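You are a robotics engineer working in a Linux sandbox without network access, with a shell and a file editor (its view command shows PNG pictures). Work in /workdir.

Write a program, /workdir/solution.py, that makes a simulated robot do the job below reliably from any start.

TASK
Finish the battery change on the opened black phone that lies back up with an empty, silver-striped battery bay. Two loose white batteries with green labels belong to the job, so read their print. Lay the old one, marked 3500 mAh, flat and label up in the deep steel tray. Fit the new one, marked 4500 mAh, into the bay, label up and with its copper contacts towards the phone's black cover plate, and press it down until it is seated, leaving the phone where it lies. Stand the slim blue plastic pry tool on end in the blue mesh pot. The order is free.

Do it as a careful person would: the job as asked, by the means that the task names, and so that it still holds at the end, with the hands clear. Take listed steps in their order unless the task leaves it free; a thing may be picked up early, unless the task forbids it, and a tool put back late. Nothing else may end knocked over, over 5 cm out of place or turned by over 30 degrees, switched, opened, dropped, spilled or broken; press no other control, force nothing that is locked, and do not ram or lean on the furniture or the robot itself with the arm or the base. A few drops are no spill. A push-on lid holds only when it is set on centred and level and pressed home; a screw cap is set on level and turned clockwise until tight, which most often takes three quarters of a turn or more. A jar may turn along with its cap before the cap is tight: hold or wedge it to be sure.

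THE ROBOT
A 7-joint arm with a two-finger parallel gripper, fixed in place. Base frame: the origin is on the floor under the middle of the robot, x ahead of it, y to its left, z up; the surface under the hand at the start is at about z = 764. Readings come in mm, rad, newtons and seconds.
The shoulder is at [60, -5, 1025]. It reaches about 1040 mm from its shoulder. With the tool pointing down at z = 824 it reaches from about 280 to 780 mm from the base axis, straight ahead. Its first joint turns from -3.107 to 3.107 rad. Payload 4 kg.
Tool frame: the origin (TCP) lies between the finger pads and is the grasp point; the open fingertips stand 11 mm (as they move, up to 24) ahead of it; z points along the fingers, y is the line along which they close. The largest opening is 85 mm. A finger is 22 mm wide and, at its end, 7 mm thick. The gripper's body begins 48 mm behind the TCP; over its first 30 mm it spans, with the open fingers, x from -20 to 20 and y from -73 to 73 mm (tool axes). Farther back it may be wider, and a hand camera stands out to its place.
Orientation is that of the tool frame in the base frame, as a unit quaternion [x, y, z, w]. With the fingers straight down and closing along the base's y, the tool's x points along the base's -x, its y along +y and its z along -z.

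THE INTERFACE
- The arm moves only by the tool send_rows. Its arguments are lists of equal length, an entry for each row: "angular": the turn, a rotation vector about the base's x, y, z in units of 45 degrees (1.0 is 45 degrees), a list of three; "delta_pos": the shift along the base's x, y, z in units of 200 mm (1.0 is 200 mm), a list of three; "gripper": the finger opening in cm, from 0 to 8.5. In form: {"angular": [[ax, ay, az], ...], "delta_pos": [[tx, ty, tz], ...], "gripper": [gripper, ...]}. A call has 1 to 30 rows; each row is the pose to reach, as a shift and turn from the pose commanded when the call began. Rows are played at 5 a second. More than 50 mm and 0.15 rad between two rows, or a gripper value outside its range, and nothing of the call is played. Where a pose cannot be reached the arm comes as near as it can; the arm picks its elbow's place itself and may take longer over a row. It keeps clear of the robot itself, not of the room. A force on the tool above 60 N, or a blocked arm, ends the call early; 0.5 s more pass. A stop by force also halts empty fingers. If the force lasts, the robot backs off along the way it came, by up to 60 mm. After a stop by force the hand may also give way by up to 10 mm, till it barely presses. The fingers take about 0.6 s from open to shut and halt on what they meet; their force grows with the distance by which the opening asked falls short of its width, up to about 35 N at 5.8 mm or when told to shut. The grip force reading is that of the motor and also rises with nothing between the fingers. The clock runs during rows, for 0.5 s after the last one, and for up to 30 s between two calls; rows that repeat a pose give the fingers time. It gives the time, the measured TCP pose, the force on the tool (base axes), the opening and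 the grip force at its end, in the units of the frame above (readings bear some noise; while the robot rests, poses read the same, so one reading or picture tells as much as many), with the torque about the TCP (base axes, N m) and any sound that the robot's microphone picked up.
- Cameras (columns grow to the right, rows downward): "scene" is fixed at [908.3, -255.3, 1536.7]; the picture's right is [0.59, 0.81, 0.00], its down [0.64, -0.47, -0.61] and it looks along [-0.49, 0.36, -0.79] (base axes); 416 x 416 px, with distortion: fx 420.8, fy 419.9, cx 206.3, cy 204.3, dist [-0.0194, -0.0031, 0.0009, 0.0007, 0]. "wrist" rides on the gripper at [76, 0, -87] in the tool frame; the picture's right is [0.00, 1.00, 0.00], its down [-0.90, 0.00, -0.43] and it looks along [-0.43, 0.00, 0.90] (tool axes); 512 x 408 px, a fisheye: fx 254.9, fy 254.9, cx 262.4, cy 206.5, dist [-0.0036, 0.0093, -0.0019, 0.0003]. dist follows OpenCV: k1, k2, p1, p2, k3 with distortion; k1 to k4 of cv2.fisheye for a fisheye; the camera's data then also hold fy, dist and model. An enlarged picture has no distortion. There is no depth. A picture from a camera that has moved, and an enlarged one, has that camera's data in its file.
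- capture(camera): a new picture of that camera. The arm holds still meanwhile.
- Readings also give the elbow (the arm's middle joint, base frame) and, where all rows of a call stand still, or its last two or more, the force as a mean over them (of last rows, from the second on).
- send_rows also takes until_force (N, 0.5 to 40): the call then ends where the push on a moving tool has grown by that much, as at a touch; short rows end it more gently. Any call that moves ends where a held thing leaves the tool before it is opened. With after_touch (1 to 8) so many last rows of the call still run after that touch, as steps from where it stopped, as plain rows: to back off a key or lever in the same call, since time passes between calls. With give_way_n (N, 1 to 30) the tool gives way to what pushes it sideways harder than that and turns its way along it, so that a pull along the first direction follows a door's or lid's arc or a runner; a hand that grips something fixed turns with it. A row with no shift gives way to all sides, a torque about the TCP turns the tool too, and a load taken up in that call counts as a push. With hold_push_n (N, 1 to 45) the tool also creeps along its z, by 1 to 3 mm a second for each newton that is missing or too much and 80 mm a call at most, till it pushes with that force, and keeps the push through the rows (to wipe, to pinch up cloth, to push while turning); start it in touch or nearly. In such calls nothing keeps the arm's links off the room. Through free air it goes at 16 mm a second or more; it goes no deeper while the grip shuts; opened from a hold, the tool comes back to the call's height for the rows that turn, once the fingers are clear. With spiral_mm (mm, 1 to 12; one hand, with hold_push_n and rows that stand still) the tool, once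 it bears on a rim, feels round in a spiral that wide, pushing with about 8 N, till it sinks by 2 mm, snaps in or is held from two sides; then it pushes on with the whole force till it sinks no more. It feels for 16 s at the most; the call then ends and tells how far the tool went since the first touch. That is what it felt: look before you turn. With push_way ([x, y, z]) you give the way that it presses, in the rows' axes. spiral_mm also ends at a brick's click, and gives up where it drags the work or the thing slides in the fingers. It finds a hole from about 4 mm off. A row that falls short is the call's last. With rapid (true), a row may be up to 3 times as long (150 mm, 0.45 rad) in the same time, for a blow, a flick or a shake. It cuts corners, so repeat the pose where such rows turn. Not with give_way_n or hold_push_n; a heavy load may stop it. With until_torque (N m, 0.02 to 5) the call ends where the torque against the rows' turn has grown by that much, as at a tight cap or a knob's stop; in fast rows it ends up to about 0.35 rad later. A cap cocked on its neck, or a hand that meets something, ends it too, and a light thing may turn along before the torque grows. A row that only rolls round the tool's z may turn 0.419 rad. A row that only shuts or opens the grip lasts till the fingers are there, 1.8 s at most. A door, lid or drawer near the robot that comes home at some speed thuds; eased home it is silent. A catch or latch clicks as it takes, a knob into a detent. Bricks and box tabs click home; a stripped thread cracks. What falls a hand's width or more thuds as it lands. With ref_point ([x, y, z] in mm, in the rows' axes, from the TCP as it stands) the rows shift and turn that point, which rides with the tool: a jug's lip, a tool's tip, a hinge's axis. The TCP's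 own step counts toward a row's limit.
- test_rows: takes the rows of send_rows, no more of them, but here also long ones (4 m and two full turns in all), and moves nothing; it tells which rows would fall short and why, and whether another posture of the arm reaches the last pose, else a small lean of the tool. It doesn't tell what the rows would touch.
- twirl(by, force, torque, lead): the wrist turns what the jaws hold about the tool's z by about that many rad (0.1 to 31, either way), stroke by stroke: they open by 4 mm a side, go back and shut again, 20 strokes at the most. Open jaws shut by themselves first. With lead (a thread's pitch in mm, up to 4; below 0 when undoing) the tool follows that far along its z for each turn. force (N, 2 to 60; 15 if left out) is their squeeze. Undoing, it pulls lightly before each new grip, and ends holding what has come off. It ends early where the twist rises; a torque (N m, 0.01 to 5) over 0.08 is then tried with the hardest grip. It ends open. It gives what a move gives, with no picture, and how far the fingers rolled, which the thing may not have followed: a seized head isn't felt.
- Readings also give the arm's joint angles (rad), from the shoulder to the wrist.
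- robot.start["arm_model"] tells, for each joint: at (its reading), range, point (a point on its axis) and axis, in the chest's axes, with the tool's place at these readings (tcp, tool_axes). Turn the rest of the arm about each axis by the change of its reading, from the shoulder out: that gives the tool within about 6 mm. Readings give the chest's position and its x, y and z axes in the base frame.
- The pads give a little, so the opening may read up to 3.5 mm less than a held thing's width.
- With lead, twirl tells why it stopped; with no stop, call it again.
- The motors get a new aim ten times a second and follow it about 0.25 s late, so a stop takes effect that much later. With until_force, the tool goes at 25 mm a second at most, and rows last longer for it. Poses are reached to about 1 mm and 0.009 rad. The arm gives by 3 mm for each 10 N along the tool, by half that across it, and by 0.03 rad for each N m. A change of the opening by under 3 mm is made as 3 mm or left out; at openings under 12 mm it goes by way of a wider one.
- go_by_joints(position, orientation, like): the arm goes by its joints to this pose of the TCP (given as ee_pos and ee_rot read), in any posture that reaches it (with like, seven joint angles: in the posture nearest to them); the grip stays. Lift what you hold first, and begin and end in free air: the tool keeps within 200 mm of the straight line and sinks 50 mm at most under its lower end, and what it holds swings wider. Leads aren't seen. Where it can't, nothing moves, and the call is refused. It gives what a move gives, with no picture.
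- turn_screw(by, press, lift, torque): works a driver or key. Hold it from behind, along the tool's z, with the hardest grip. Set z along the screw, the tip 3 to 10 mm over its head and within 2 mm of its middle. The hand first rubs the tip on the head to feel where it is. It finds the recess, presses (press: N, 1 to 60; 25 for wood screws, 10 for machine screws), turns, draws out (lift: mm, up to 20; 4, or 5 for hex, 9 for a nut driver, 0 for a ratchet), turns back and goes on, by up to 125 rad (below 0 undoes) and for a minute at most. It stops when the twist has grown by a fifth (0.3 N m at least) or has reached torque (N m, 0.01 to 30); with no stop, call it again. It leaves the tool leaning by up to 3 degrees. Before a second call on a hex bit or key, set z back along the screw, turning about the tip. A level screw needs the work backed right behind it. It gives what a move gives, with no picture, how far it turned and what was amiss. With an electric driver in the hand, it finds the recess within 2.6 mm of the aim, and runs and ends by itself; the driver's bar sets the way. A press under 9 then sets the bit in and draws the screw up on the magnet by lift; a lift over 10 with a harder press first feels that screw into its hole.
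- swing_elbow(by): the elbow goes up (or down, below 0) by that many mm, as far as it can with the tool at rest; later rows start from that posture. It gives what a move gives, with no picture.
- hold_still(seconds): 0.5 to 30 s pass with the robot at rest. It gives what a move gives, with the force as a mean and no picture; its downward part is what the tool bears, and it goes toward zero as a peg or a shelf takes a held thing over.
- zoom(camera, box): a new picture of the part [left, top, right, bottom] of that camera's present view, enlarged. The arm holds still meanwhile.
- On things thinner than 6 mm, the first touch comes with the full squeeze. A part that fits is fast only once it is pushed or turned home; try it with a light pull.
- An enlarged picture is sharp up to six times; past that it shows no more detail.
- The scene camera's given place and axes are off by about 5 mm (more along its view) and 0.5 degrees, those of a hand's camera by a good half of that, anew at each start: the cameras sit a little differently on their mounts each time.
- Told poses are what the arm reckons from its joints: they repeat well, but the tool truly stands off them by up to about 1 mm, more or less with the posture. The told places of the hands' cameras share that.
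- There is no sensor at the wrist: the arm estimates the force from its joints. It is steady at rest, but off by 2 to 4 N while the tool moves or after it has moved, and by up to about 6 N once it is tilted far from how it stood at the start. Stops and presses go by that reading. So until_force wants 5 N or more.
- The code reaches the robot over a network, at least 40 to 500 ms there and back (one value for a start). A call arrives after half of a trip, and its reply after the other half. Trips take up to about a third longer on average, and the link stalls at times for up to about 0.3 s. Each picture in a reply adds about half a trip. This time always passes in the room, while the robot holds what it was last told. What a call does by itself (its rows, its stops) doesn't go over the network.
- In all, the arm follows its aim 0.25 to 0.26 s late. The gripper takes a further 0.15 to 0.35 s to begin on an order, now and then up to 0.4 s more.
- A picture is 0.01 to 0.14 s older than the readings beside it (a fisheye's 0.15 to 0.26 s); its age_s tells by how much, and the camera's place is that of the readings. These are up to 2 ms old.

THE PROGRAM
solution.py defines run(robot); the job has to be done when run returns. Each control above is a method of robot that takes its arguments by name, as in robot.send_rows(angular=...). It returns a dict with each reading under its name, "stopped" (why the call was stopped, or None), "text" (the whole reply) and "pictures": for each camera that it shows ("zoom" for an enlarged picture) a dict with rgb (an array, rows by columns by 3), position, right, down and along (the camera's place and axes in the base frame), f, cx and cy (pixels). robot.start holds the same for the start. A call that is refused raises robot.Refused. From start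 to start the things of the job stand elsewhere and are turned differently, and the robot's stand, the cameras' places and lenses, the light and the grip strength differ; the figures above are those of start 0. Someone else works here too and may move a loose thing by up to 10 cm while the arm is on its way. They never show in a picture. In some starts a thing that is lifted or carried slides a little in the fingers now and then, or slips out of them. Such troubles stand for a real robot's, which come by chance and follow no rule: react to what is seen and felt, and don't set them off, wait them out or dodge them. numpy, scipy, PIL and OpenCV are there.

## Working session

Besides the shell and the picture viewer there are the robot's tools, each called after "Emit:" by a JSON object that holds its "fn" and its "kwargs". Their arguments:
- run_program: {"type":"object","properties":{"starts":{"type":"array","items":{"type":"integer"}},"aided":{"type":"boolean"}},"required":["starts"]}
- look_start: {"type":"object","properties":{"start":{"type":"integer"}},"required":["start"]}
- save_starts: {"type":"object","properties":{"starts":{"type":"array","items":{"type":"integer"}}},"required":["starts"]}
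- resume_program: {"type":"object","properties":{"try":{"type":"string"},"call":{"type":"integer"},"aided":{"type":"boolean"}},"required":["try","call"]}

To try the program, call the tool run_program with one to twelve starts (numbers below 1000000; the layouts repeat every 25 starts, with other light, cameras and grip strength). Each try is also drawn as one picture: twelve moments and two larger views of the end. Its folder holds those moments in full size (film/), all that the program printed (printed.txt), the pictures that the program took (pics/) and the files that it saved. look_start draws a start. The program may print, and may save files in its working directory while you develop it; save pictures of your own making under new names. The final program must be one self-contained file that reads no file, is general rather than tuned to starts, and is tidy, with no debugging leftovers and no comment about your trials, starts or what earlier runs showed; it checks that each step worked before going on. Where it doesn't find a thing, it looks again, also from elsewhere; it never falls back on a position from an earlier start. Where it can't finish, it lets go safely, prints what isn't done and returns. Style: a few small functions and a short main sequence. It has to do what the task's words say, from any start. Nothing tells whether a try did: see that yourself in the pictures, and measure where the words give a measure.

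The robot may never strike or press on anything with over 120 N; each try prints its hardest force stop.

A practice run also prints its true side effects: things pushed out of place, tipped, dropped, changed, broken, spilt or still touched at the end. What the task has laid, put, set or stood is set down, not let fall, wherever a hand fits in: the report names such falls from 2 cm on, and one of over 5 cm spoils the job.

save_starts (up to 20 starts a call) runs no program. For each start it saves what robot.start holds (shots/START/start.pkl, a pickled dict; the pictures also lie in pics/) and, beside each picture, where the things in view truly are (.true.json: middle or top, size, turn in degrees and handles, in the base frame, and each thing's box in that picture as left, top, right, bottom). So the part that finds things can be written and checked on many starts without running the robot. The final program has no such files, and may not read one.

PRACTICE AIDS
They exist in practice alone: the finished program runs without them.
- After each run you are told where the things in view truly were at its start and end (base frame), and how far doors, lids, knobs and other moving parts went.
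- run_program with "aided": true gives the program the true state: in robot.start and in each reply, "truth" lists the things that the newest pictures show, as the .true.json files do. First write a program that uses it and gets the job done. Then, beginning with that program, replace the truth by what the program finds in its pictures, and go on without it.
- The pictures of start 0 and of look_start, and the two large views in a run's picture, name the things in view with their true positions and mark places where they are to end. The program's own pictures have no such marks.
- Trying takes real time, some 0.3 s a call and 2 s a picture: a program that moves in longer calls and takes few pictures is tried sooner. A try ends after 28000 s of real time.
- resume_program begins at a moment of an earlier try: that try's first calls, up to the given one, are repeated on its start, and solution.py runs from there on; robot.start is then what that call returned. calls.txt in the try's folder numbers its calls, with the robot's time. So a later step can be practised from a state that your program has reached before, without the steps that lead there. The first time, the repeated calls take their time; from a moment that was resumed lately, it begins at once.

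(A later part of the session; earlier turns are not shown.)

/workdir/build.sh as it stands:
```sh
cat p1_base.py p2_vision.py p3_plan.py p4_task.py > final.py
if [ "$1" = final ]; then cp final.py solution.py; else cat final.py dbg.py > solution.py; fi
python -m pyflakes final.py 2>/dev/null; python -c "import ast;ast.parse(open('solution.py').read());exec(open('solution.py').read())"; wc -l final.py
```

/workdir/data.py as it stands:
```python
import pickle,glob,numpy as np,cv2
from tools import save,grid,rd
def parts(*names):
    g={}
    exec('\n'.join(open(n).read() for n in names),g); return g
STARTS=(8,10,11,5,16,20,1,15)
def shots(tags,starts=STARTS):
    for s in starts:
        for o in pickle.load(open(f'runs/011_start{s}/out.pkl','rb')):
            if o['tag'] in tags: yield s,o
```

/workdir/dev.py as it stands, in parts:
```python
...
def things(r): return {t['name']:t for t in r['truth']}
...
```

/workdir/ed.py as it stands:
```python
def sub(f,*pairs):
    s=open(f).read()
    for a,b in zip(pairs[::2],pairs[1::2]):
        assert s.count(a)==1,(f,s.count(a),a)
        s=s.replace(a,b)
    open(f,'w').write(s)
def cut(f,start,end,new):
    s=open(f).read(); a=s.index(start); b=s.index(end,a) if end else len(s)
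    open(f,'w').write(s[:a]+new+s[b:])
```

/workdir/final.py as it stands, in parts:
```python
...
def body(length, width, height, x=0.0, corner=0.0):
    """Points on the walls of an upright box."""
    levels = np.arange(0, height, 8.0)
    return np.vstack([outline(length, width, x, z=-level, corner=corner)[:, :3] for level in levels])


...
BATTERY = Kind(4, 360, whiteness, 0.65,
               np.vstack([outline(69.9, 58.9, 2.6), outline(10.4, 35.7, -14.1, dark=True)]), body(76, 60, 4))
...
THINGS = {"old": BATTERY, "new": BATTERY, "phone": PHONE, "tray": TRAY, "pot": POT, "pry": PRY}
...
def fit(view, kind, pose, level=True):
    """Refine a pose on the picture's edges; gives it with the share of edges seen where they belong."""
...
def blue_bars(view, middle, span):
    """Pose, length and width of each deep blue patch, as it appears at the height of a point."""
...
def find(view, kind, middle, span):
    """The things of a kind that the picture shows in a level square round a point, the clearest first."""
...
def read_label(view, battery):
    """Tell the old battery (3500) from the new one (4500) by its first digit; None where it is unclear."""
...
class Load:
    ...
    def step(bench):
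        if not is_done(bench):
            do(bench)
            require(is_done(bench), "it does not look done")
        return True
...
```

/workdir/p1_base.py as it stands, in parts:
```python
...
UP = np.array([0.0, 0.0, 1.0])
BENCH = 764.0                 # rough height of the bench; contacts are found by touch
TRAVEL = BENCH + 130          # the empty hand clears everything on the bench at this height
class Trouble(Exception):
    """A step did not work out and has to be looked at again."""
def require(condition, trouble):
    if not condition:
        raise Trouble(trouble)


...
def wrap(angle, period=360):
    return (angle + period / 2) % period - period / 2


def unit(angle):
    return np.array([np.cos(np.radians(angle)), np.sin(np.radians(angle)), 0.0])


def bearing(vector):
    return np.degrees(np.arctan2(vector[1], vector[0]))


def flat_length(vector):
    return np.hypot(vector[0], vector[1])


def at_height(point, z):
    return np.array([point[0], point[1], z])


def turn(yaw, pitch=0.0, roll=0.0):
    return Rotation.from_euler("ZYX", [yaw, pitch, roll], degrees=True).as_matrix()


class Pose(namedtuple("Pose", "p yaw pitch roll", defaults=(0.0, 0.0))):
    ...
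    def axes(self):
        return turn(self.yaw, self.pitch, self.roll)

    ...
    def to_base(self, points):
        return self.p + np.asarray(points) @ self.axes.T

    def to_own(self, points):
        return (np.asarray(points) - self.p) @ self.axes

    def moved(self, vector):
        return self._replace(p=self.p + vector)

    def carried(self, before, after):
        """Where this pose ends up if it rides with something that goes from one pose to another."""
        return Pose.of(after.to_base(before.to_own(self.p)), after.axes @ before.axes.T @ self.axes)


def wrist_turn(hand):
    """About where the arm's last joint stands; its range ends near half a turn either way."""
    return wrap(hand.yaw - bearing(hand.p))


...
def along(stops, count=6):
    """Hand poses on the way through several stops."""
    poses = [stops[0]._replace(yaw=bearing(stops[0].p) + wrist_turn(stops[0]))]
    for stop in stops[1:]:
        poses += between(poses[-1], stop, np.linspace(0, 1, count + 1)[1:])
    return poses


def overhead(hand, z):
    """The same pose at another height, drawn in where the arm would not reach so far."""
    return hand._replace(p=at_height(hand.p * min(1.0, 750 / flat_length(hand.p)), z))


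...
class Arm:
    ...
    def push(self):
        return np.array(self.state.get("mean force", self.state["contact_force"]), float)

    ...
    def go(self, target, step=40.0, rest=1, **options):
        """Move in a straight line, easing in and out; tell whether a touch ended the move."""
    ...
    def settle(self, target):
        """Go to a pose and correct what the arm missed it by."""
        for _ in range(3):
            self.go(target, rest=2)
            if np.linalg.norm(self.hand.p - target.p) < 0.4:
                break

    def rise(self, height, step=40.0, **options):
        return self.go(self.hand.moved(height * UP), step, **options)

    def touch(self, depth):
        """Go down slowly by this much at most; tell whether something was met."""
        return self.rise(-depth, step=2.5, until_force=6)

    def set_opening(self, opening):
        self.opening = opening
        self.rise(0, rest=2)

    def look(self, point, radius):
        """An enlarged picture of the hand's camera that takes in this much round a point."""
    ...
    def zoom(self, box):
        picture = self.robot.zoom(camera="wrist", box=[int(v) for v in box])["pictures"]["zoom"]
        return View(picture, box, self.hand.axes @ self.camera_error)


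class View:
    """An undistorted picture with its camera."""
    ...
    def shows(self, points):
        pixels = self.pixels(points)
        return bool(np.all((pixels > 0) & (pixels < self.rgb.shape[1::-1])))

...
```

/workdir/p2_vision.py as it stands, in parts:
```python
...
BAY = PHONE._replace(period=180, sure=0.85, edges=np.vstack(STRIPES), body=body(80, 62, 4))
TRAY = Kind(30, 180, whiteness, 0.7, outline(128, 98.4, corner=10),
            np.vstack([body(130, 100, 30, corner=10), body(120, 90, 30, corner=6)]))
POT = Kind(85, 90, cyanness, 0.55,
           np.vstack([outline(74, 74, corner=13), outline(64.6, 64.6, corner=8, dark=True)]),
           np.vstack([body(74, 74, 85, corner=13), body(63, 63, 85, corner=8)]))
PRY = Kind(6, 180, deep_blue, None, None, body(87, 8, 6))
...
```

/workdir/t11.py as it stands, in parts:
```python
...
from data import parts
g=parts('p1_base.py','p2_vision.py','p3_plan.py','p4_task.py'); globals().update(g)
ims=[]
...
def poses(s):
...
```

```bash
cd /workdir && cp final.py final_v1.py && python - <<'EOF'
from ed import *
sub('p1_base.py',
'''def wrist_turn(hand):''','''ORIGIN = Pose(np.zeros(3), 0.0)


def wrist_turn(hand):''',
'''    def touch(self, depth):
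        """Go down slowly by this much at most; tell whether something was met."""
        return self.rise(-depth, step=2.5, until_force=6)
''','''    def touch(self, depth, up=UP):
        """Go down slowly by this much at most; tell whether something was met."""
        return self.go(self.hand.moved(-depth * up), step=2.5, until_force=6)
''',
'''        picture = self.robot.zoom(camera="wrist", box=[int(v) for v in box])["pictures"]["zoom"]
        return View(picture, box, self.hand.axes @ self.camera_error)
''','''        reply = self.robot.zoom(camera="wrist", box=[int(v) for v in box])
        self.sounds += str(reply.get("heard", ""))
        return View(reply["pictures"]["zoom"], box, self.hand.axes @ self.camera_error)
''')
EOF
cat > p3_plan.py <<'EOF'


# ---------------------------------------------------------------- the hand's shape

PLAY = 8.5                    # how much wider than a thing the jaws are when they come and go
Grip = namedtuple("Grip", "hand opening")


def tip_reach(opening):
    """How far the fingertips stand ahead of the TCP."""
    return float(np.interp(opening, [20, 40, 60, 70, 85], [24.2, 22.4, 18.8, 16.1, 11.0]))


def hand_parts(opening):
    """Boxes round one half of the hand: from and to in x, in the distance from its middle plane, and in z."""
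    jaw = opening / 2
    return np.array([[-11, 11, jaw, jaw + 8, -tip_reach(opening), -6], [-11, 11, jaw, jaw + 13, -6, 8],
                     [-13, 13, jaw, jaw + 21, 8, 20], [-13, 13, 0, jaw + 32, 20, 30],
                     [-18, 18, 0, min(jaw + 48, 75), 30, 48], [-20, 20, 0, 75, 48, 86], [-55, 97, 0, 45, 84, 170]])


def gap_to(boxes, points):
    points = np.column_stack([points[:, 0], abs(points[:, 1]), points[:, 2]])[:, None]
    outside = np.maximum(np.maximum(boxes[:, 0::2] - points, points - boxes[:, 1::2]), 0)
    return np.linalg.norm(outside, axis=2).min(initial=np.inf)


def grip_on(thing, kind, place, side, pitch):
    """The hand astride a thing, with the lowest edge of its fingertips level with the thing's underside."""
    opening = 2 * np.max(kind.body @ unit(side + 90)) + PLAY
    corner = turn(side, pitch) @ [11 * np.sign(pitch), 0, -tip_reach(opening)]
    hand = Pose(place * unit(side) - kind.height * UP - corner, side, pitch)
    return Grip(hand.carried(ORIGIN, thing), opening)


def levelled(pose):
    return Pose(pose.p, pose.yaw) if pose.lean < 2.5 else pose


# ---------------------------------------------------------------- what is known about the bench

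class Bench:
    """Where the things of the job were first and last seen, and which of them is in the hand."""

    def __init__(self, arm):
        self.arm, self.poses, self.first_places, self.fresh, self.load = arm, {}, {}, set(), None

    def which_battery(self, pose):
        for name in "old", "new":
            if name in self.fresh and flat_length(self.poses[name].p - pose.p) < 8:
                return name
        view = self.arm.look(pose.p, 55)
        return read_label(view, fit(view, BATTERY, pose, level=False)[0])

    def overlook(self, point, height):
        """Look down on a point, with all of the hand on its near side, and note the things in view."""
        place = max(flat_length(point) - 100, 350) * unit(bearing(point))
        self.arm.go(Pose(at_height(place, BENCH + height), bearing(point), -15), rest=2)
        view = self.arm.look(at_height(point, BENCH), height)
        for name in "old", "phone", "tray", "pot", "pry":
            kind = THINGS[name]
            found = find(view, kind, at_height(point, BENCH + 3 + kind.height), 2 * height)
            found = [pose for pose in found if view.shows(pose.to_base(kind.body))]
            for pose in found if kind is BATTERY else found[:1]:
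                name = self.which_battery(pose) if kind is BATTERY else name
                if name:
                    self.poses[name] = pose
                    self.first_places.setdefault(name, pose.p)
                    self.fresh.add(name)

    def search(self, names):
        for radius, azimuth in (610, 20), (610, -5), (610, 45), (450, 45), (450, 10), (450, -25), (640, -25), (680, 10):
            if self.fresh.issuperset(names):
                break
            self.overlook(radius * unit(azimuth), 350)

    def locate(self, name):
        """Take a fresh look at a thing, and search for it if it is no longer near where it was."""
        self.fresh.discard(name)
        if name in self.poses:
            self.overlook(self.poses[name].p, 190)
        self.search([name])
        require(name in self.fresh, f"{name} is not to be seen")
        return self.poses[name]

    def known(self, name):
        return self.poses[name] if name in self.fresh else self.locate(name)

    def confirm(self, name, kind=None):
        """Measure a thing closely from where the hand is."""
        kind, last = kind or THINGS[name], self.poses[name]
        view = self.arm.look(last.p, np.abs(kind.body[:, :2]).max() + 20)
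        found = find(view, kind, last.p, 30)
        if not found:
            self.fresh.discard(name)
            raise Trouble(f"{name} is not where it was")
        self.poses[name] = found[0]._replace(yaw=last.yaw + wrap(found[0].yaw - last.yaw, kind.period))
        return self.poses[name]

    def front(self):
        """The robot's side of the row that the things form along the bench: the hand may lean that way."""
        places = np.array(list(self.first_places.values()))[:, :2]
        across = np.linalg.svd(places - places.mean(0))[2][1]
        return bearing(-across * np.sign(across @ places.mean(0)))

    def allows(self, hand):
        """Whether the last joint is within its range and the wrist stays out of the space behind the things."""
        back = -unit(self.front())
        rearmost = max(place @ back for place in self.first_places.values())
        return abs(wrist_turn(hand)) < 168 and hand.to_base([0, 0, 280]) @ back < rearmost + 60

    def obstacles(self, but, above=0.0):
        bodies = [pose.to_base(THINGS[name].body) for name, pose in self.poses.items() if name != but]
        points = np.vstack([np.zeros((0, 3)), *bodies])
        return points[points[:, 2] > above]

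    def room(self, name, pose, grip):
        """The least distance to the other things as the hand comes down on a thing at this pose."""
        points = self.obstacles(name, pose.p[2] - THINGS[name].height + 1.5)
        hands = along([overhead(grip.hand, TRAVEL), grip.hand])
        return min(gap_to(hand_parts(grip.opening), hand.to_own(points)) for hand in hands)


class Load:
    """A thing in the fingers. Its pose is kept as if the hand still stood where it took hold."""

    def __init__(self, arm, name, pose, opening):
        self.arm, self.name, self.opening, self.hand, self.width = arm, name, opening, arm.hand, arm.width
        self.pose = self.origin = pose
        self.view = arm.look(pose.p, 65)

    @property
    def held(self):
        return abs(self.arm.width - self.width) < 3

    def pose_with(self, hand):
        return self.pose.carried(self.hand, hand)

    def hand_for(self, target):
        return self.hand.carried(self.pose, target)

    def gap(self, hand, points):
        """The least distance from the hand and this load to some points."""
        kind = THINGS[self.name]
        box = np.array([[kind.body[:, 0].min(), kind.body[:, 0].max(), 0, kind.body[:, 1].max(), -kind.height, 0]])
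        return min(gap_to(box, self.pose_with(hand).to_own(points)),
                   gap_to(hand_parts(self.opening), hand.to_own(points)))

    def lowest(self, hand):
        return self.pose_with(hand).to_base(THINGS[self.name].body)[:, 2].min() - THINGS[self.name].height

    def measure(self):
        """See how the thing sits in the fingers now."""
        require(self.held, f"{self.name} slipped out of the fingers")
        self.view.rgb = self.arm.zoom(self.view.box).rgb
        self.pose = self.pry_pose() if self.name == "pry" else self.battery_pose()

    def battery_pose(self):
        pose, seen = fit(self.view, BATTERY, self.pose, level=False)
        if seen < BATTERY.sure:
            found = find(self.view, BATTERY, self.pose.p, 60)
            require(found, f"{self.name} is not to be seen in the fingers")
            pose = found[0]
        return pose

    def pry_pose(self):
        """It can swing round the pads; the line of sight to its far end tells how far."""
        middle = Pose(self.origin.p - 3 * UP, self.hand.yaw)
        bars = [(middle.to_own(pose.p), length) for pose, length, _ in blue_bars(self.view, middle.p, 150)]
        ends = [place[0] + length / 2 for place, length in bars if abs(place[1]) < 4]
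        require(ends, "pry is not to be seen in the fingers")
        pads, eye = middle.to_own(self.hand.to_base([0, 0, -21])) * [1, 0, 0], middle.to_own(self.view.eye)
        swings = [Pose(pads - turn(0, pitch) @ pads, 0.0, pitch) for pitch in np.arange(-20, 60, 0.5)]
        rays = np.array([swing.to_base([44, 0, 0]) for swing in swings]) - eye
        swing = swings[np.abs(eye[0] - rays[:, 0] * eye[2] / rays[:, 2] - max(ends)).argmin()]
        return Pose(middle.to_base(swing.to_base(3 * UP)), middle.yaw, swing.pitch)
EOF
```

```text
(no output)
```

```bash
cd /workdir && cat > p4_task.py <<'EOF'


# ---------------------------------------------------------------- picking, carrying and setting down

def calibrate(bench):
    """Find how the camera sits on the hand, from the phone as it is seen from three sides."""
    arm, phone = bench.arm, bench.locate("phone")
    places, terms = [], []
    for side, pitch in (0, 0), (-60, -20), (-120, 0):
        hand = Pose(phone.p, bearing(phone.p) + side, pitch)
        arm.go(hand.moved(hand.axes @ [-20, 0, 125]), rest=2)
        places.append(bench.confirm("phone", BAY).p)
        terms.append(np.hstack([np.eye(3), arm.hand.axes]))
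    solution, misfit = np.linalg.lstsq(np.vstack(terms), np.hstack(places), rcond=None)[:2]
    require(misfit[0] < 2, "the phone was moved while it was being measured")
    arm.camera_error += solution[3:]
    bench.poses["phone"] = bench.poses["phone"]._replace(p=solution[:3])
    return True


def any_grips(kind, pose):
    """Each way to take hold of a thing just to move it, with its cost."""
    for side, share, pitch in product((0, 90, 180, 270), (0, -0.4, 0.4, -0.75, 0.75), (0, -12, 12, -24)):
        grip = grip_on(pose, kind, share * np.max(kind.body @ unit(side)), side, pitch)
        if grip.opening <= 85 and not (kind is PRY and share > 0):
            yield 3 * abs(share) + abs(pitch) / 12, grip


def choose_grip(bench, name, options):
    """Of (cost, grip) options, the best that is clear of the neighbours and within reach, if there is one."""
    ranked = []
    for cost, grip in options:
        room = bench.room(name, bench.poses[name], grip) if bench.allows(grip.hand) else 0
        if room > 1.5 + 0.2 * grip.hand.lean:
            ranked.append((cost + 12 / room, grip))
    for _, grip in sorted(ranked, key=lambda option: option[0]):
        if bench.arm.reaches([overhead(grip.hand, TRAVEL), grip.hand.moved(30 * UP), grip.hand.moved(-5 * UP)]):
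            return grip
    return None


def pick(bench, name, grip):
    """Come down astride a thing until the fingertips touch, grip it and lift it clear."""
    arm, kind, planned = bench.arm, THINGS[name], levelled(bench.poses[name])
    up, arm.opening = planned.axes[:, 2], grip.opening
    arm.go(overhead(grip.hand.moved(30 * up), TRAVEL))
    arm.go(grip.hand.moved(30 * up), rest=2)
    pose = levelled(bench.confirm(name))
    arm.settle(grip.hand.carried(planned, pose).moved(7 * up))
    if arm.touch(15, up):
        if kind is PRY:
            tips = arm.hand.to_base([[x, 0, -tip_reach(grip.opening)] for x in (-11, 11)])
            pose = pose._replace(p=at_height(pose.p, tips[:, 2].min() + kind.height))
        arm.rise(-2)
    arm.set_opening(0)
    require(abs(arm.width + PLAY - grip.opening) < 3, f"the fingers missed {name}")
    bench.load = Load(arm, name, pose, grip.opening)
    arm.rise(7, step=1.5)
    arm.rise(10, step=5, rest=2)
    bench.load.measure()


def way_to(bench, hand):
    """Stops on the lowest way to a pose on which hand and load clear everything."""
    start, load, points = bench.arm.hand, bench.load, bench.obstacles(bench.load.name)
    for z in min(start.p[2], hand.p[2]) + np.arange(0, 200, 5):
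        stops = [end if end.p[2] >= z else overhead(end, z) for end in (start, hand)]
        if all(load.lowest(pose) > BENCH + 3 and load.gap(pose, points) > 8 for pose in along(stops, 20)):
            break
    return [stop for stop in stops if stop is not start and stop is not hand] + [hand]


def carry(bench, hand):
    for stop in way_to(bench, hand):
        bench.arm.go(stop, step=25, rest=2)


def set_down(bench, target, height):
    """Lower the load onto a pose from this height above it, by touch, and let go."""
    arm, load = bench.arm, bench.load
    carry(bench, load.hand_for(target).moved(height * UP))
    load.measure()
    arm.settle(load.hand_for(target).moved(height * UP))
    if height > 15:
        arm.go(load.hand_for(target).moved(10 * UP), step=10)
    require(arm.touch(30), f"{load.name} met nothing to rest on")
    let_go(bench)


def let_go(bench):
    arm, load = bench.arm, bench.load
    bench.poses[load.name], bench.load = load.pose_with(arm.hand), None
    arm.set_opening(load.opening)
    arm.rise(10, step=4)
    withdraw(arm)


def withdraw(arm):
    arm.go(overhead(arm.hand, max(arm.hand.p[2] + 30, TRAVEL)), step=25)


def free_place(bench, grips):
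    """A pose for the load, among the places where loose things have lain, with room for the best of these grips."""
    load, options = bench.load, []
    here = at_height(load.pose.p, BENCH + 3 + THINGS[load.name].height)
    ends = [at_height(place, here[2]) for name, place in bench.first_places.items() if name in ("old", "new", "pry")]
    points = bench.obstacles(load.name)
    for spot, yaw in product([here + share * (end - here) for end in ends for share in (0.3, 0.6, 1)], range(0, 360, 15)):
        target = Pose(spot, yaw)
        cost, grip = min(grips(bench, target), key=lambda option: option[0])
        hand = load.hand_for(target)
        if bench.allows(hand) and bench.allows(grip.hand):
            room = min(load.gap(hand, points), bench.room(load.name, target, grip)) + 0.01
            effort = flat_length(spot - here) / 60 + abs(wrist_turn(hand) - wrist_turn(load.hand)) / 60
            options.append((cost + effort + 100 / room, target, grip.hand))
    for cost, target, next_hand in sorted(options, key=lambda option: option[0])[:20]:
        hands = load.hand_for(target), next_hand
        if cost < 25 and all(bench.arm.reaches([hand.moved(30 * UP), hand.moved(-5 * UP)]) for hand in hands):
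            return target
    raise Trouble(f"there is no free place for {load.name}")


def take(bench, name, grips):
    """Pick a thing up with one of the grips that its job needs; where it is hemmed in, first lay it out in the open."""
    grip = choose_grip(bench, name, grips(bench, levelled(bench.known(name))))
    if not grip:
        grip = choose_grip(bench, name, any_grips(THINGS[name], levelled(bench.poses[name])))
        require(grip, f"there is no room to take hold of {name}")
        pick(bench, name, grip)
        set_down(bench, free_place(bench, grips), 13)
        grip = choose_grip(bench, name, grips(bench, levelled(bench.locate(name))))
        require(grip, f"{name} is still hemmed in")
    pick(bench, name, grip)


def recover(bench):
    """After a trouble: put back what is still held and take the hand clear."""
    arm, load = bench.arm, bench.load
    if load and load.held:
        carry(bench, load.hand.moved(15 * UP))
        arm.touch(30)
        return let_go(bench)
    if load:
        bench.poses[load.name], bench.load = load.pose_with(arm.hand), None
    arm.set_opening(min(arm.width + PLAY, 85) if arm.width > arm.opening + 2 else arm.opening)
    withdraw(arm)


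# ---------------------------------------------------------------- the batteries

def battery_grips(bench, battery):
    """Across its width, near its middle or towards a raised end, best with the camera on the open side."""
    for place, side, pitch in product((0, 8, -8, 16, -16), (0, 180), (0, 12, -12)):
        grip = grip_on(battery, BATTERY, place, side, pitch)
        raised = place * (battery.axes @ unit(side))[2]
        facing_back = abs(wrap(grip.hand.yaw - bench.front())) > 90
        yield abs(place) / 8 + abs(pitch) / 4 + facing_back - 3 * min(raised, 1), grip


def bay_grips(bench, battery):
    """Those grips with which the wrist can also turn the battery to match the bay."""
    return [(cost, grip) for cost, grip in battery_grips(bench, battery)
            if bench.allows(grip.hand.carried(battery, bench.poses["phone"]))]


def in_tray(bench):
    """The old battery's pose on the tray's floor: crosswise, so that the fingers have room."""
    tray = bench.poses["tray"]
    targets = [Pose(tray.p - 22 * UP, tray.yaw + side) for side in (90, -90)]
    turns = np.array([wrist_turn(bench.load.hand_for(target)) for target in targets])
    return targets[np.argmin(np.abs(turns - wrist_turn(bench.arm.hand)) + 360 * (np.abs(turns) > 160))]


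def old_is_laid(bench):
    battery = bench.locate("old")
    corners = bench.known("tray").to_own(battery.to_base(BATTERY.body))
    return battery.lean < 6 and np.all(np.abs(corners[:, :2]) < [62, 47]) and corners[:, 2].max() < -10


def lay_old(bench):
    take(bench, "old", battery_grips)
    carry(bench, bench.load.hand_for(in_tray(bench)).moved(36 * UP))
    bench.confirm("tray", TRAY._replace(sure=0.35))
    set_down(bench, in_tray(bench), 36)


def new_is_in_bay(bench):
    battery, bay = bench.locate("new"), bench.known("phone")
    corners = bay.to_own(battery.to_base(BATTERY.body))
    return np.all(np.abs(corners[:, :2]) < [41, 32]) and abs(wrap(battery.yaw - bay.yaw)) < 3


def new_is_seated(bench):
    return "snap" in bench.arm.sounds and new_is_in_bay(bench)


def press_home(bench):
    """Press on the battery's middle with shut fingers, harder step by step, until it snaps in."""
    arm, bay = bench.arm, bench.poses["phone"]
    hand = Pose(bay.p + tip_reach(0) * UP, bearing(bay.p))
    arm.opening = 85
    arm.go(overhead(hand, TRAVEL))
    arm.go(hand.moved(30 * UP - 20 * unit(hand.yaw)), rest=2)
    require(flat_length(bench.confirm("new").p - bay.p) < 5, "the phone has been moved")
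    arm.set_opening(0)
    arm.go(hand.moved(8 * UP))
    require(arm.touch(18), "the fingers did not meet the battery")
    for _ in range(14):
        if "snap" in arm.sounds or arm.push[2] > 48:
            break
        arm.rise(-2.5, rest=2)
    arm.rise(30, step=8)
    withdraw(arm)


def fit_new(bench):
    if not new_is_in_bay(bench):
        take(bench, "new", bay_grips)
        hand = bench.load.hand_for(bench.poses["phone"])
        carry(bench, hand.moved(16 * UP - 68 * unit(hand.yaw)))      # held back, so that the camera sees the bay
        set_down(bench, bench.confirm("phone", BAY).moved(4 * UP), 12)
        require(new_is_in_bay(bench), "the new battery did not drop into the bay")
    press_home(bench)


# ---------------------------------------------------------------- the pry tool

def pry_grips(bench, pry):
    """Near one end with the hand leaning to the open side, so that it can be stood up without the hand lying flat."""
    for side, pitch in product((0, 180), (-30, -36, -24)):
        grip = grip_on(pry, PRY, -36.5, side, pitch)
        off_front = abs(wrap(grip.hand.yaw + 180 - bench.front()))
        if off_front < 115:
            yield off_front / 60 + abs(pitch + 32) / 6, grip


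def in_pot(pot, side):
    """The pry tool's pose on the pot's floor, leaning a little towards the wall away from the hand."""
    foot = Pose(pot.to_base([0, 0, -POT.height]) - 8 * unit(side), side, 82)
    return foot.moved(foot.axes @ [-43.5, 0, 0])


def choose_side(bench, pot):
    """The side of the pot from which the hand stands the pry tool in: square to a wall, on the open side."""
    def cost(side):
        return abs(wrap(side - bench.front())) / 45 + abs(wrap(side - pot.yaw, 90)) / 15

    for side in sorted(pot.yaw + np.arange(0, 360, 15), key=cost):
        hand = bench.load.hand_for(in_pot(pot, side))
        if bench.allows(hand) and bench.arm.reaches(way_to(bench, hand.moved(100 * UP)) + [hand]):
            return side
    raise Trouble("the pot is out of reach")


def pry_stands(bench):
    pot = bench.locate("pot")
    for pose, length, _ in blue_bars(bench.arm.look(pot.p, 75), pot.p, 130):
        ends = pot.to_own(pose.to_base([[-length / 2, 0, 0], [length / 2, 0, 0]]))
        if np.abs(ends[:, :2]).max() < 36:
            return True
    return False


def stand_pry(bench):
    bench.locate("pry")
    take(bench, "pry", pry_grips)
    side = choose_side(bench, bench.poses["pot"])
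    carry(bench, bench.load.hand_for(in_pot(bench.poses["pot"], side)).moved(100 * UP))
    set_down(bench, in_pot(bench.confirm("pot"), side), 100)


# ---------------------------------------------------------------- the job

JOBS = {"the new battery is not seated in the bay": (new_is_seated, fit_new),
        "the old battery does not lie in the tray": (old_is_laid, lay_old),
        "the pry tool does not stand in the pot": (pry_stands, stand_pry)}


def attempt(step, bench, *arguments):
    """Run a step; after a trouble, leave the hand empty and clear."""
    try:
        return step(bench, *arguments)
    except (Trouble, bench.arm.robot.Refused) as trouble:
        print("trouble:", trouble)
    for _ in range(3):
        try:
            return recover(bench)
        except (Trouble, bench.arm.robot.Refused) as trouble:
            print("trouble while getting clear:", trouble)


def work_on(bench, is_done, do):
    if not is_done(bench):
        do(bench)
        require(is_done(bench), "the step did not leave things as it should")
    return True


def run(robot):
    bench = Bench(Arm(robot))
    bench.arm.go(overhead(bench.arm.hand, BENCH + 350))
    bench.search(THINGS)
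    any(attempt(calibrate, bench) for _ in range(3))
    undone = list(JOBS)
    for _ in range(3):
        undone = [job for job in undone if not any(attempt(work_on, bench, *JOBS[job]) for _ in range(4))]
    print("\n".join("not done: " + job for job in undone) or "all done")
EOF
cat > dbg.py <<'EOF'


# ---- debugging wrappers (not in the final program)
import time as _time
np.set_printoptions(suppress=True, precision=1, linewidth=200)
def _say(*a):
    with open('log.txt', 'a') as f: f.write(' '.join(map(str, a)) + '\n')
_print = print
def print(*a):
    _say('!!', *a); _print(f"{_A[0].state['t']:.0f}", *[str(x)[:70] for x in a])
def _f(v):
    if isinstance(v, Pose): return f"{v.p} {v.yaw:.1f} {v.pitch:.1f} {v.roll:.1f}"
    if isinstance(v, Grip): return _f(v.hand) + f" open {v.opening:.0f}"
    if isinstance(v, (Bench, Arm, Load, Kind)) or callable(v) or isinstance(v, (list, dict)) or hasattr(v, '__next__'): return ""
    return str(v)
_A = []
def _log(owner, name, extra=None):
    fn = getattr(owner, name) if owner else globals()[name]
    def w(*a, **k):
        r = fn(*a, **k)
        arm = _A[0]
        _say(f"{arm.state['t']:.0f}", name, *[x for x in map(_f, a) if x], '->', _f(r), extra(arm, *a) if extra else '')
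        return r
    setattr(owner, name, w) if owner else globals().__setitem__(name, w)
_init = Arm.__init__
def _i(self, robot): _init(self, robot); _A[:] = [self]
Arm.__init__ = _i
_st = lambda arm, *a: f"hand {_f(arm.hand)} w {arm.width} F {arm.push} {arm.sounds}"
_log(Bench, 'locate'); _log(Bench, 'confirm'); _log(Arm, 'touch', _st); _log(Arm, 'set_opening', _st)
_log(Load, 'measure', lambda arm, l: f"in hand {_f(l.pose.carried(l.hand, ORIGIN))} w {arm.width}")
_log(None, 'calibrate', lambda arm, b: arm.camera_error); _log(None, 'choose_grip'); _log(None, 'choose_side'); _log(None, 'free_place')
_log(None, 'carry')
_log(None, 'new_is_in_bay', lambda arm, b: _f(b.poses['new'].carried(b.poses['phone'], ORIGIN)))
_log(None, 'press_home', _st)
_rise = Arm.rise
def _r(self, h, *a, **k):
    r = _rise(self, h, *a, **k)
    if h == -2.5: _say('   press', self.hand.p, self.push, self.sounds)
    return r
Arm.rise = _r
EOF
sh build.sh
cat > t13.py <<'EOF'
from t11 import *
import time
class FA:
    def reaches(s,stops):
        return all(flat_length(h.to_base([0,0,310]))<780 for h in stops)
for s in range(25):
    o,t=poses(s)
    if 'pot' not in o: o['pot']=Pose(np.array([728,-77,852.]),-45)
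    if 'new' not in o: o['new']=Pose(o['old'].p+[132,-172,3],45.)
    if 'tray' not in o: o['tray']=Pose(o['old'].p+[-155,-70,26],45.)
    b=Bench(FA()); b.poses=dict(o); b.first_places={n:p.p for n,p in o.items()}
    line=f"{s:2d} front {b.front():.0f}"
    for n,gr in (('new',bay_grips),('old',battery_grips)):
        g=choose_grip(b,n,gr(b,o[n]))
        line+=f" {n} "+(f"{o[n].to_own(g.hand.p)[0]:.0f}/{wrap(g.hand.yaw):.0f}/{g.hand.pitch:.0f} r{b.room(n,o[n],g):.0f}" if g else 'NONE')
        b.poses[n]=o['phone'] if n=='new' else o['tray'].moved(-22*UP)
    g=choose_grip(b,'pry',pry_grips(b,o['pry']))
    if g: line+=f" pry direct {g.hand.pitch:.0f} r{b.room('pry',o['pry'],g):.0f}"
    else:
        t0=time.time()
        g=choose_grip(b,'pry',any_grips(PRY,o['pry']))
        if g:
            line+=f" pry stage {o['pry'].to_own(g.hand.p)[0]:.0f}/{wrap(g.hand.yaw):.0f}/{g.hand.pitch:.0f} r{b.room('pry',o['pry'],g):.0f}"
            l=Load.__new__(Load); l.name='pry'; l.opening=g.opening; l.hand=g.hand; l.pose=l.origin=o['pry']; b.load=l
            try:
                tg=free_place(b,pry_grips); b.poses['pry']=tg
                g2=choose_grip(b,'pry',pry_grips(b,tg))
                line+=f" -> {np.round(tg.p-o['pry'].p)[:2]} turn {wrap(tg.yaw-o['pry'].yaw):.0f} r{b.room('pry',tg,g2):.0f} {time.time()-t0:.1f}s"
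            except Trouble as e: line+=str(e)
        else: line+=' pry NONE'
    print(line)
EOF
python t13.py
```

```text
867 final.py
 0 front -149 new 0/-135/0 r15 old 0/-135/0 r35 pry direct -30 r11
 1 front -145 new NONE old 0/-135/0 r44 pry stage 32/-136/-24 r9 -> [18. 30.] turn 121 r30 2.6s
 2 front -141 new 0/-135/0 r29 old 16/-135/0 r11 pry direct -30 r29
 3 front -143 new 0/-135/0 r22 old 0/-135/0 r25 pry direct -30 r14
 4 front -143 new 7/-135/12 r23 old 8/-135/0 r11 pry stage 0/-109/0 r24 -> [0. 0.] turn -26 r19 2.6s
 5 front -139 new NONE old 0/-135/0 r25 pry stage 0/35/0 r6 -> [ 34. -30.] turn -20 r26 2.6s
 6 front -144 new 0/-135/0 r16 old 0/-135/0 r62 pry NONE
 7 front -142 new 0/-135/0 r22 old 0/-135/0 r25 pry stage 0/77/0 r26 -> [87. 58.] turn -62 r26 2.7s
 8 front -149 new 7/-135/12 r24 old 0/-135/0 r71 pry direct -30 r35
 9 front -141 new 0/-135/0 r22 old 0/-135/0 r24 pry stage 0/85/0 r23 -> [72. 64.] turn -70 r26 2.8s
10 front -143 new 0/-135/0 r22 old 0/45/0 r24 pry stage -32/-124/-24 r13 -> [22. 30.] turn 109 r29 2.5s
11 front -144 new -8/-135/0 r16 old 0/-135/0 r31 pry stage 0/-85/0 r19 -> [25. 29.] turn 40 r29 2.9s
12 front -143 new 0/-135/0 r22 old 0/-135/0 r24 pry direct -36 r13
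13 front -144 new 0/-135/0 r17 old 0/-135/0 r29 pry stage -17/-116/0 r7 -> [0. 0.] turn 101 r29 2.9s
14 front -143 new 0/-135/0 r29 old 0/45/0 r15 pry direct -36 r15
15 front -143 new 0/-135/0 r22 old 0/-135/0 r24 pry direct -30 r28
16 front -140 new 0/-135/0 r5 old 0/-135/0 r37 pry direct -30 r25
17 front -137 new -16/-135/0 r20 old 0/-135/0 r25 pry direct -30 r10
18 front -141 new 0/-135/0 r29 old 0/-135/0 r27 pry direct -30 r27
19 front -144 new 0/-135/0 r22 old 0/-135/0 r25 pry stage 0/-80/0 r17 -> [0. 0.] turn 65 r22 2.9s
20 front -144 new -8/-135/0 r29 old 0/-135/0 r71 pry NONE
21 front -136 new 0/-135/0 r22 old 0/-135/0 r35 pry direct -30 r12
22 front -144 new 0/-135/0 r22 old 0/45/0 r25 pry direct -30 r13
23 front -138 new 0/-135/0 r22 old 0/45/0 r25 pry stage 33/-112/0 r18 -> [16. 22.] turn 82 r27 2.8s
24 front -140 new 0/-135/0 r29 old 0/-135/0 r51 pry direct -30 r32
```

```bash
cd /workdir && python - <<'EOF'
from ed import *
sub('p3_plan.py',
'''PLAY = 8.5                    # how much wider than a thing the jaws are when they come and go
Grip = namedtuple("Grip", "hand opening")
''','''Grip = namedtuple("Grip", "hand opening width")
''',
'''                     [-18, 18, 0, min(jaw + 48, 75), 30, 48], [-20, 20, 0, 75, 48, 86], [-55, 97, 0, 45, 84, 170]])
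''','''                     [-18, 18, 0, min(jaw + 48, 75), 30, 48], [-20, 20, 0, min(jaw + 58, 75), 48, 86],
                     [-55, 97, 0, 45, 84, 170]])
''')
cut('p3_plan.py','def grip_on(','def levelled','''def grip_on(thing, kind, place, side, pitch, roll=0, play=8.5):
    """The hand astride a thing, with the lowest corner of its fingertips level with the thing's underside."""
    width = 2 * np.max(kind.body @ unit(side + 90))
    axes, opening = turn(side, pitch, roll), width + play
    tip = axes @ [11 * np.sign(pitch), 0, -tip_reach(opening)]
    height = opening / 2 * abs(axes[2, 1]) - kind.height
    return Grip(Pose(place * unit(side) + height * UP - tip, side, pitch, roll).carried(ORIGIN, thing), opening, width)


''')
cut('p4_task.py','def any_grips(','def choose_grip','''def any_grips(kind, pose):
    """Each way to take hold of a thing just to move it, with its cost."""
    shares, rolls = ((0, -0.4, -0.85), (0, 10, -10)) if kind is PRY else ((0, 0.35, -0.35, 0.7, -0.7), (0,))
    for side, share, pitch, roll in product((0, 90, 180, 270), shares, (0, -12, 12, -24, -36), rolls):
        grip = grip_on(pose, kind, share * np.max(kind.body @ unit(side)), side, pitch, roll, play=7)
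        if grip.opening <= 85:
            yield 2 * abs(share) + abs(pitch) / 18 + abs(roll) / 5, grip


''')
sub('p4_task.py',
'''        if room > 1.5 + 0.2 * grip.hand.lean:''','''        if room > (5 if name == "pry" else 1.5):''',
'abs(arm.width + PLAY - grip.opening) < 3','abs(arm.width - grip.width) < 3',
'min(arm.width + PLAY, 85)','min(arm.width + 8, 85)',
'''    for place, side, pitch in product((0, 8, -8, 16, -16), (0, 180), (0, 12, -12)):
        grip = grip_on(battery, BATTERY, place, side, pitch)
''','''    for place, side, pitch, play in product((0, 10, -10, 20, -20), (0, 180), (0, 12, -12), (8.5, 5.5)):
        grip = grip_on(battery, BATTERY, place, side, pitch, play=play)
''',
'yield abs(place) / 8 + abs(pitch) / 4 + facing_back - 3 * min(raised, 1), grip','yield abs(place) / 8 + abs(pitch) / 4 + facing_back + 2 * (play < 8) - 3 * min(raised, 1), grip')
sub('t13.py','''/{g.hand.pitch:.0f} r{b.room('pry',o['pry'],g):.0f}"
            l=''','''/{g.hand.pitch:.0f}/{g.hand.roll:.0f} r{b.room('pry',o['pry'],g):.0f}"
            l=''','''{g.hand.pitch:.0f} r{b.room(n,o[n],g):.0f}"''','''{g.hand.pitch:.0f}/{g.opening:.0f} r{b.room(n,o[n],g):.0f}"''')
EOF
python t13.py | grep -v "new 0/-135/0/68.*direct"; grep -h "locate new\|locate phone" runs/014_start1/printed.txt | head -3
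```

```text
 1 front -145 new -20/-135/0/68 r2 old 0/-135/0/68 r44 pry stage 37/-136/-24/10 r17 -> [18. 30.] turn 121 r30 3.0s
 4 front -143 new -20/-135/0/68 r27 old 10/-135/0/68 r13 pry stage 0/71/0/0 r29 -> [0. 0.] turn -26 r28 3.3s
 5 front -139 new -20/-135/0/66 r2 old 0/-135/0/68 r25 pry stage 0/35/0/0 r6 -> [ 34. -30.] turn -5 r26 3.2s
 6 front -144 new 0/-135/0/68 r16 old 0/-135/0/68 r62 pry stage -37/-118/-24/10 r12 -> [20. 36.] turn 103 r22 3.0s
 7 front -142 new 0/-135/0/68 r22 old 0/-135/0/68 r25 pry stage 0/77/0/0 r28 -> [0. 0.] turn -32 r23 3.3s
 8 front -149 new 7/-135/12/68 r24 old 0/-135/0/68 r71 pry direct -30 r35
 9 front -141 new 0/-135/0/68 r22 old 0/-135/0/68 r24 pry stage 0/85/0/0 r23 -> [72. 64.] turn -55 r26 3.4s
10 front -143 new 0/-135/0/68 r22 old 0/45/0/68 r24 pry stage -37/-124/-24/0 r18 -> [0. 0.] turn 139 r33 3.1s
11 front -144 new -10/-135/0/68 r16 old 0/-135/0/68 r31 pry stage 0/-85/0/0 r19 -> [25. 29.] turn 40 r29 3.5s
17 front -137 new -20/-135/0/68 r17 old 0/-135/0/68 r25 pry direct -30 r10
19 front -144 new 0/-135/0/68 r22 old 0/-135/0/68 r25 pry stage 0/-80/0/0 r20 -> [0. 0.] turn 65 r22 3.5s
20 front -144 new -10/-135/0/68 r29 old 0/-135/0/68 r71 pry stage 37/-121/-24/10 r14 -> [ 77. 115.] turn 121 r34 3.2s
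23 front -138 new 0/-135/0/68 r22 old 0/45/0/68 r25 pry stage 37/-112/0/0 r23 -> [0. 0.] turn 112 r30 3.4s
12 locate phone -> [644.5 174.9 776.5] 209.9 0.0 -0.0 
27 locate new -> [711.5 124.2 769.4] 45.0 -0.8 0.7 
76 locate new -> [642.1 172.3 773.7] 210.1 0.2 -0.2 
```

```bash
cd /workdir && python - <<'EOF'
from ed import *
sub('p4_task.py',
'def choose_grip(bench, name, options):','def choose_grip(bench, name, options, margin):',
'''        if room > (5 if name == "pry" else 1.5):''','''        if room > margin:''',
'''    grip = choose_grip(bench, name, grips(bench, levelled(bench.known(name))))
''','''    margin = 7 if name == "pry" else 3
    grip = choose_grip(bench, name, grips(bench, levelled(bench.known(name))), margin)
''',
'any_grips(THINGS[name], levelled(bench.poses[name])))','any_grips(THINGS[name], levelled(bench.poses[name])), margin / 2)',
'grips(bench, levelled(bench.locate(name))))','grips(bench, levelled(bench.locate(name))), margin)')
EOF
sh build.sh
```

```text
870 final.py
```

Emit:
{"fn": "run_program", "kwargs": {"starts": [1,4,6]}}

```text
start 1: the program ran to its end; ended at 826 s after 402 calls; force stops 0; side effects: phone a battery tipped; wash tray tipped; phone a battery on the floor; wash tray was pushed out of place; wash tray was dropped, not set down; picture: runs/015_start1/film.png
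truly, at the start (base frame, mm): old 3500 mAh battery middle [580.0, 297.0, 766.0], turned -45.0 degrees; inside of the steel wash tray top [435.0, 234.0, 767.0], turned 142.0 degrees; smartphone middle [626.0, 164.0, 770.0], turned 120.0 degrees; pry tool middle [652.0, 25.0, 770.0], turned -46.0 degrees; vacuum button middle [364.0, 391.0, 792.0], slid to -0.0 (shut 0.0, open 2.0); steel wash tray middle [435.0, 234.0, 779.0], turned 142.0 degrees; perforated silicone pad middle [386.0, 498.0, 863.0], turned -46.0 degrees; usb plug middle [432.0, 393.0, 767.0], turned -57.0 degrees; earbud case lid middle [464.0, 415.0, 779.0], turned to -0.0 degrees (shut 0.0, open 100.0); phone back cover middle [259.0, 374.0, 767.0], turned -45.0 degrees; earbud case middle [464.0, 415.0, 767.0], turned -45.0 degrees; jar lid middle [591.0, 470.0, 847.0], turned -45.0 degrees; spare parts box middle [628.0, 506.0, 1021.0], turned -44.0 degrees; spare parts box middle [636.0, 502.0, 970.0], turned -44.0 degrees; spare parts box middle [629.0, 509.0, 996.0], turned -45.0 degrees; screen separator middle [432.0, 538.0, 814.0], turned -45.0 degrees
truly, at the end (base frame, mm): smartphone middle [627.0, 164.0, 770.0], turned 120.0 degrees; pry tool middle [707.0, -29.0, 811.0], turned -44.0 degrees; blue tool pot top [693.0, -42.0, 767.0], turned -45.0 degrees; spare parts box middle [833.0, 300.0, 1024.0], turned -44.0 degrees; spare parts box middle [765.0, 368.0, 1024.0], turned -45.0 degrees; spare parts box middle [836.0, 302.0, 997.0], turned -44.0 degrees; spare parts box middle [768.0, 370.0, 997.0], turned -46.0 degrees; board shield middle [584.0, 140.0, 773.0], turned 120.0 degrees; sim tray middle [594.0, 120.0, 771.0], turned -150.0 degrees; spare parts box middle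 [698.0, 433.0, 1024.0], turned -44.0 degrees; spare parts box middle [903.0, 230.0, 1024.0], turned -45.0 degrees; spare parts box middle [837.0, 302.0, 970.0], turned -45.0 degrees; spare parts box middle [767.0, 371.0, 970.0], turned -45.0 degrees; small work mat top [622.0, 108.0, 767.0], turned -45.0 degrees; new 4500 mAh battery middle [642.0, 173.0, 772.0], turned 119.0 degrees; spare parts box middle [702.0, 436.0, 997.0], turned -44.0 degrees
truly, parts that move: vacuum button slides from 0 (shut) to 2 (open) mm: -0 at the start, -0 to -0 on the way, -0 at the end; earbud case lid turns from 0 (shut) to 100 (open) degrees: -0 at the start, -0 to -0 on the way, -0 at the end; shallow bench drawer slides from 0 (shut) to 270 (open) mm: 0 at the start, 0 to 0 on the way, 0 at the end; white phone power key slides from 0 (shut) to 0 (open) mm: -0 at the start, -0 to -0 on the way, -0 at the end; white phone charging port slides from 0 (shut) to 0 (open) mm: 0 at the start, 0 to 0 on the way, 0 at the end; bent tweezer leg turns from 0 (shut) to 5 (open) degrees: -0 at the start, -0 to -0 on the way, -0 at the end; heat button slides from 0 (shut) to 2 (open) mm: -0 at the start, -0 to -0 on the way, -0 at the end; ninety degree key slides from 0 (shut) to 2 (open) mm: -0 at the start, -0 to -0 on the way, -0 at the end
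118 trouble: stopped in row 6: the held thing left the tool
141 trouble: old is not where it was
179 trouble: tray is not where it was
290 trouble: old is not to be seen
473 trouble: old is not to be seen
522 trouble: old is not to be seen
572 trouble: old is not to be seen
623 trouble: old is not to be seen
673 trouble: old is not to be seen
721 trouble: old is not to be seen
771 trouble: old is not to be seen
820 trouble: old is not to be seen
826 not done: the old battery does not lie in the tray

start 4: the program ran to its end; ended at 266 s after 162 calls; force stops 0; side effects: none; picture: runs/015_start4/film.png
truly, at the start (base frame, mm): old 3500 mAh battery middle [651.0, 297.0, 766.0], turned -45.0 degrees; inside of the steel wash tray top [495.0, 269.0, 767.0], turned 45.0 degrees; smartphone middle [648.0, 174.0, 770.0], turned 136.0 degrees; pry tool middle [692.0, 71.0, 770.0], turned -19.0 degrees; blue tool pot top [764.0, -42.0, 767.0], turned -45.0 degrees; phone back cover middle [330.0, 374.0, 767.0], turned -45.0 degrees; heat button middle [433.0, 393.0, 819.0], slid to -0.0 (shut 0.0, open 2.0); vacuum button middle [435.0, 391.0, 792.0], slid to -0.0 (shut 0.0, open 2.0); long usb lead middle [288.0, 594.0, 836.0]; perforated silicone pad middle [457.0, 498.0, 863.0], turned -46.0 degrees; usb plug middle [503.0, 393.0, 767.0], turned -57.0 degrees; steel wash tray middle [495.0, 269.0, 779.0], turned 45.0 degrees; screen separator middle [502.0, 538.0, 814.0], turned -45.0 degrees; earbud case lid middle [534.0, 415.0, 779.0], turned to -0.0 degrees (shut 0.0, open 100.0); earbud case middle [534.0, 415.0, 767.0], turned -45.0 degrees; separator cord middle [537.0, 588.0, 836.0]
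truly, at the end (base frame, mm): old 3500 mAh battery middle [494.0, 269.0, 770.0], turned 45.0 degrees; inside of the steel wash tray top [495.0, 269.0, 767.0], turned 45.0 degrees; smartphone middle [648.0, 174.0, 770.0], turned 136.0 degrees; pry tool middle [779.0, -33.0, 811.0], turned 124.0 degrees; blue tool pot top [764.0, -42.0, 767.0], turned -45.0 degrees; mesh tool pot middle [764.0, -42.0, 808.0], turned -45.0 degrees; small work mat top [693.0, 108.0, 767.0], turned -45.0 degrees; board shield middle [614.0, 139.0, 773.0], turned 136.0 degrees; new 4500 mAh battery middle [660.0, 187.0, 772.0], turned 137.0 degrees; display frame middle [916.0, -70.0, 767.0], turned -32.0 degrees; bent tweezers middle [905.0, 36.0, 765.0], turned -36.0 degrees; thick usb plug middle [906.0, -135.0, 774.0], turned 25.0 degrees; bent tweezer leg middle [911.0, 36.0, 765.0], turned to -0.0 degrees (shut 0.0, open 5.0); shallow bench drawer middle [619.0, 213.0, 707.0], slid to 0.0 (shut 0.0, open 270.0); crumpled tissue middle [952.0, 88.0, 773.0], its own corners [[914.0, 84.0, 764.0], [958.0, 56.0, 765.0], [992.0, 92.0, 772.0], [949.0, 123.0, 768.0]], 86% lying open; rubber sheet middle [982.0, -113.0, 762.0], turned -45.0 degrees
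truly, parts that move: heat button slides from 0 (shut) to 2 (open) mm: -0 at the start, -0 to -0 on the way, -0 at the end; vacuum button slides from 0 (shut) to 2 (open) mm: -0 at the start, -0 to -0 on the way, -0 at the end; earbud case lid turns from 0 (shut) to 100 (open) degrees: -0 at the start, -0 to -0 on the way, -0 at the end; white phone power key slides from 0 (shut) to 0 (open) mm: -0 at the start, -0 to -0 on the way, -0 at the end; white phone charging port slides from 0 (shut) to 0 (open) mm: 0 at the start, 0 to 0 on the way, 0 at the end; shallow bench drawer slides from 0 (shut) to 270 (open) mm: 0 at the start, 0 to 0 on the way, 0 at the end; bent tweezer leg turns from 0 (shut) to 5 (open) degrees: -0 at the start, -0 to -0 on the way, -0 at the end; earbud case charging port slides from 0 (shut) to 0 (open) mm: 0 at the start, 0 to 0 on the way, 0 at the end
264 all done

start 6: the program ran to its end; ended at 275 s after 157 calls; force stops 0; side effects: none; picture: runs/015_start6/film.png
truly, at the start (base frame, mm): old 3500 mAh battery middle [615.0, 333.0, 766.0], turned -45.0 degrees; inside of the steel wash tray top [456.0, 274.0, 767.0], turned -62.0 degrees; smartphone middle [619.0, 143.0, 770.0], turned 131.0 degrees; pry tool middle [682.0, 39.0, 770.0], turned 152.0 degrees; blue tool pot top [728.0, -7.0, 767.0], turned -45.0 degrees; mesh tool pot middle [728.0, -7.0, 808.0], turned -45.0 degrees; board shield middle [583.0, 111.0, 773.0], turned 131.0 degrees; small work mat top [658.0, 143.0, 767.0], turned -45.0 degrees; thick usb plug middle [871.0, -99.0, 774.0], turned 25.0 degrees; new 4500 mAh battery middle [747.0, 160.0, 769.0], turned -45.0 degrees; display frame middle [881.0, -35.0, 767.0],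 turned -32.0 degrees
truly, at the end (base frame, mm): old 3500 mAh battery middle [441.0, 275.0, 770.0], turned -153.0 degrees; inside of the steel wash tray top [450.0, 271.0, 767.0], turned -62.0 degrees; smartphone middle [620.0, 143.0, 770.0], turned 131.0 degrees; pry tool middle [743.0, 8.0, 811.0], turned 135.0 degrees; blue tool pot top [728.0, -7.0, 767.0], turned -45.0 degrees; mesh tool pot middle [728.0, -7.0, 808.0], turned -45.0 degrees; board shield middle [583.0, 111.0, 773.0], turned 131.0 degrees; small work mat top [658.0, 143.0, 767.0], turned -45.0 degrees; new 4500 mAh battery middle [633.0, 155.0, 772.0], turned 131.0 degrees; display frame middle [881.0, -35.0, 767.0], turned -32.0 degrees; thick usb plug middle [871.0, -99.0, 774.0], turned 25.0 degrees; bent tweezers middle [870.0, 72.0, 765.0], turned -36.0 degrees; bent tweezer leg middle [876.0, 72.0, 765.0], turned to -0.0 degrees (shut 0.0, open 5.0); shallow bench drawer middle [584.0, 249.0, 707.0], slid to 0.0 (shut 0.0, open 270.0); crumpled tissue middle [916.0, 124.0, 773.0], its own corners [[879.0, 120.0, 764.0], [923.0, 91.0, 765.0], [957.0, 128.0, 772.0], [913.0, 159.0, 768.0]], 86% lying open; steel wash tray middle [450.0, 271.0, 779.0], turned -62.0 degrees
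truly, parts that move: shallow bench drawer slides from 0 (shut) to 270 (open) mm: 0 at the start, 0 to 0 on the way, 0 at the end; earbud case lid turns from 0 (shut) to 100 (open) degrees: -0 at the start, -0 to -0 on the way, -0 at the end; heat button slides from 0 (shut) to 2 (open) mm: -0 at the start, -0 to -0 on the way, -0 at the end; vacuum button slides from 0 (shut) to 2 (open) mm: -0 at the start, -0 to -0 on the way, -0 at the end; white phone charging port slides from 0 (shut) to 0 (open) mm: 0 at the start, 0 to 0 on the way, 0 at the end; white phone power key slides from 0 (shut) to 0 (open) mm: -0 at the start, -0 to -0 on the way, -0 at the end; bent tweezer leg turns from 0 (shut) to 5 (open) degrees: -0 at the start, -0 to -0 on the way, -0 at the end; ninety degree key slides from 0 (shut) to 2 (open) mm: -0 at the start, -0 to -0 on the way, -0 at the end
272 all done
```

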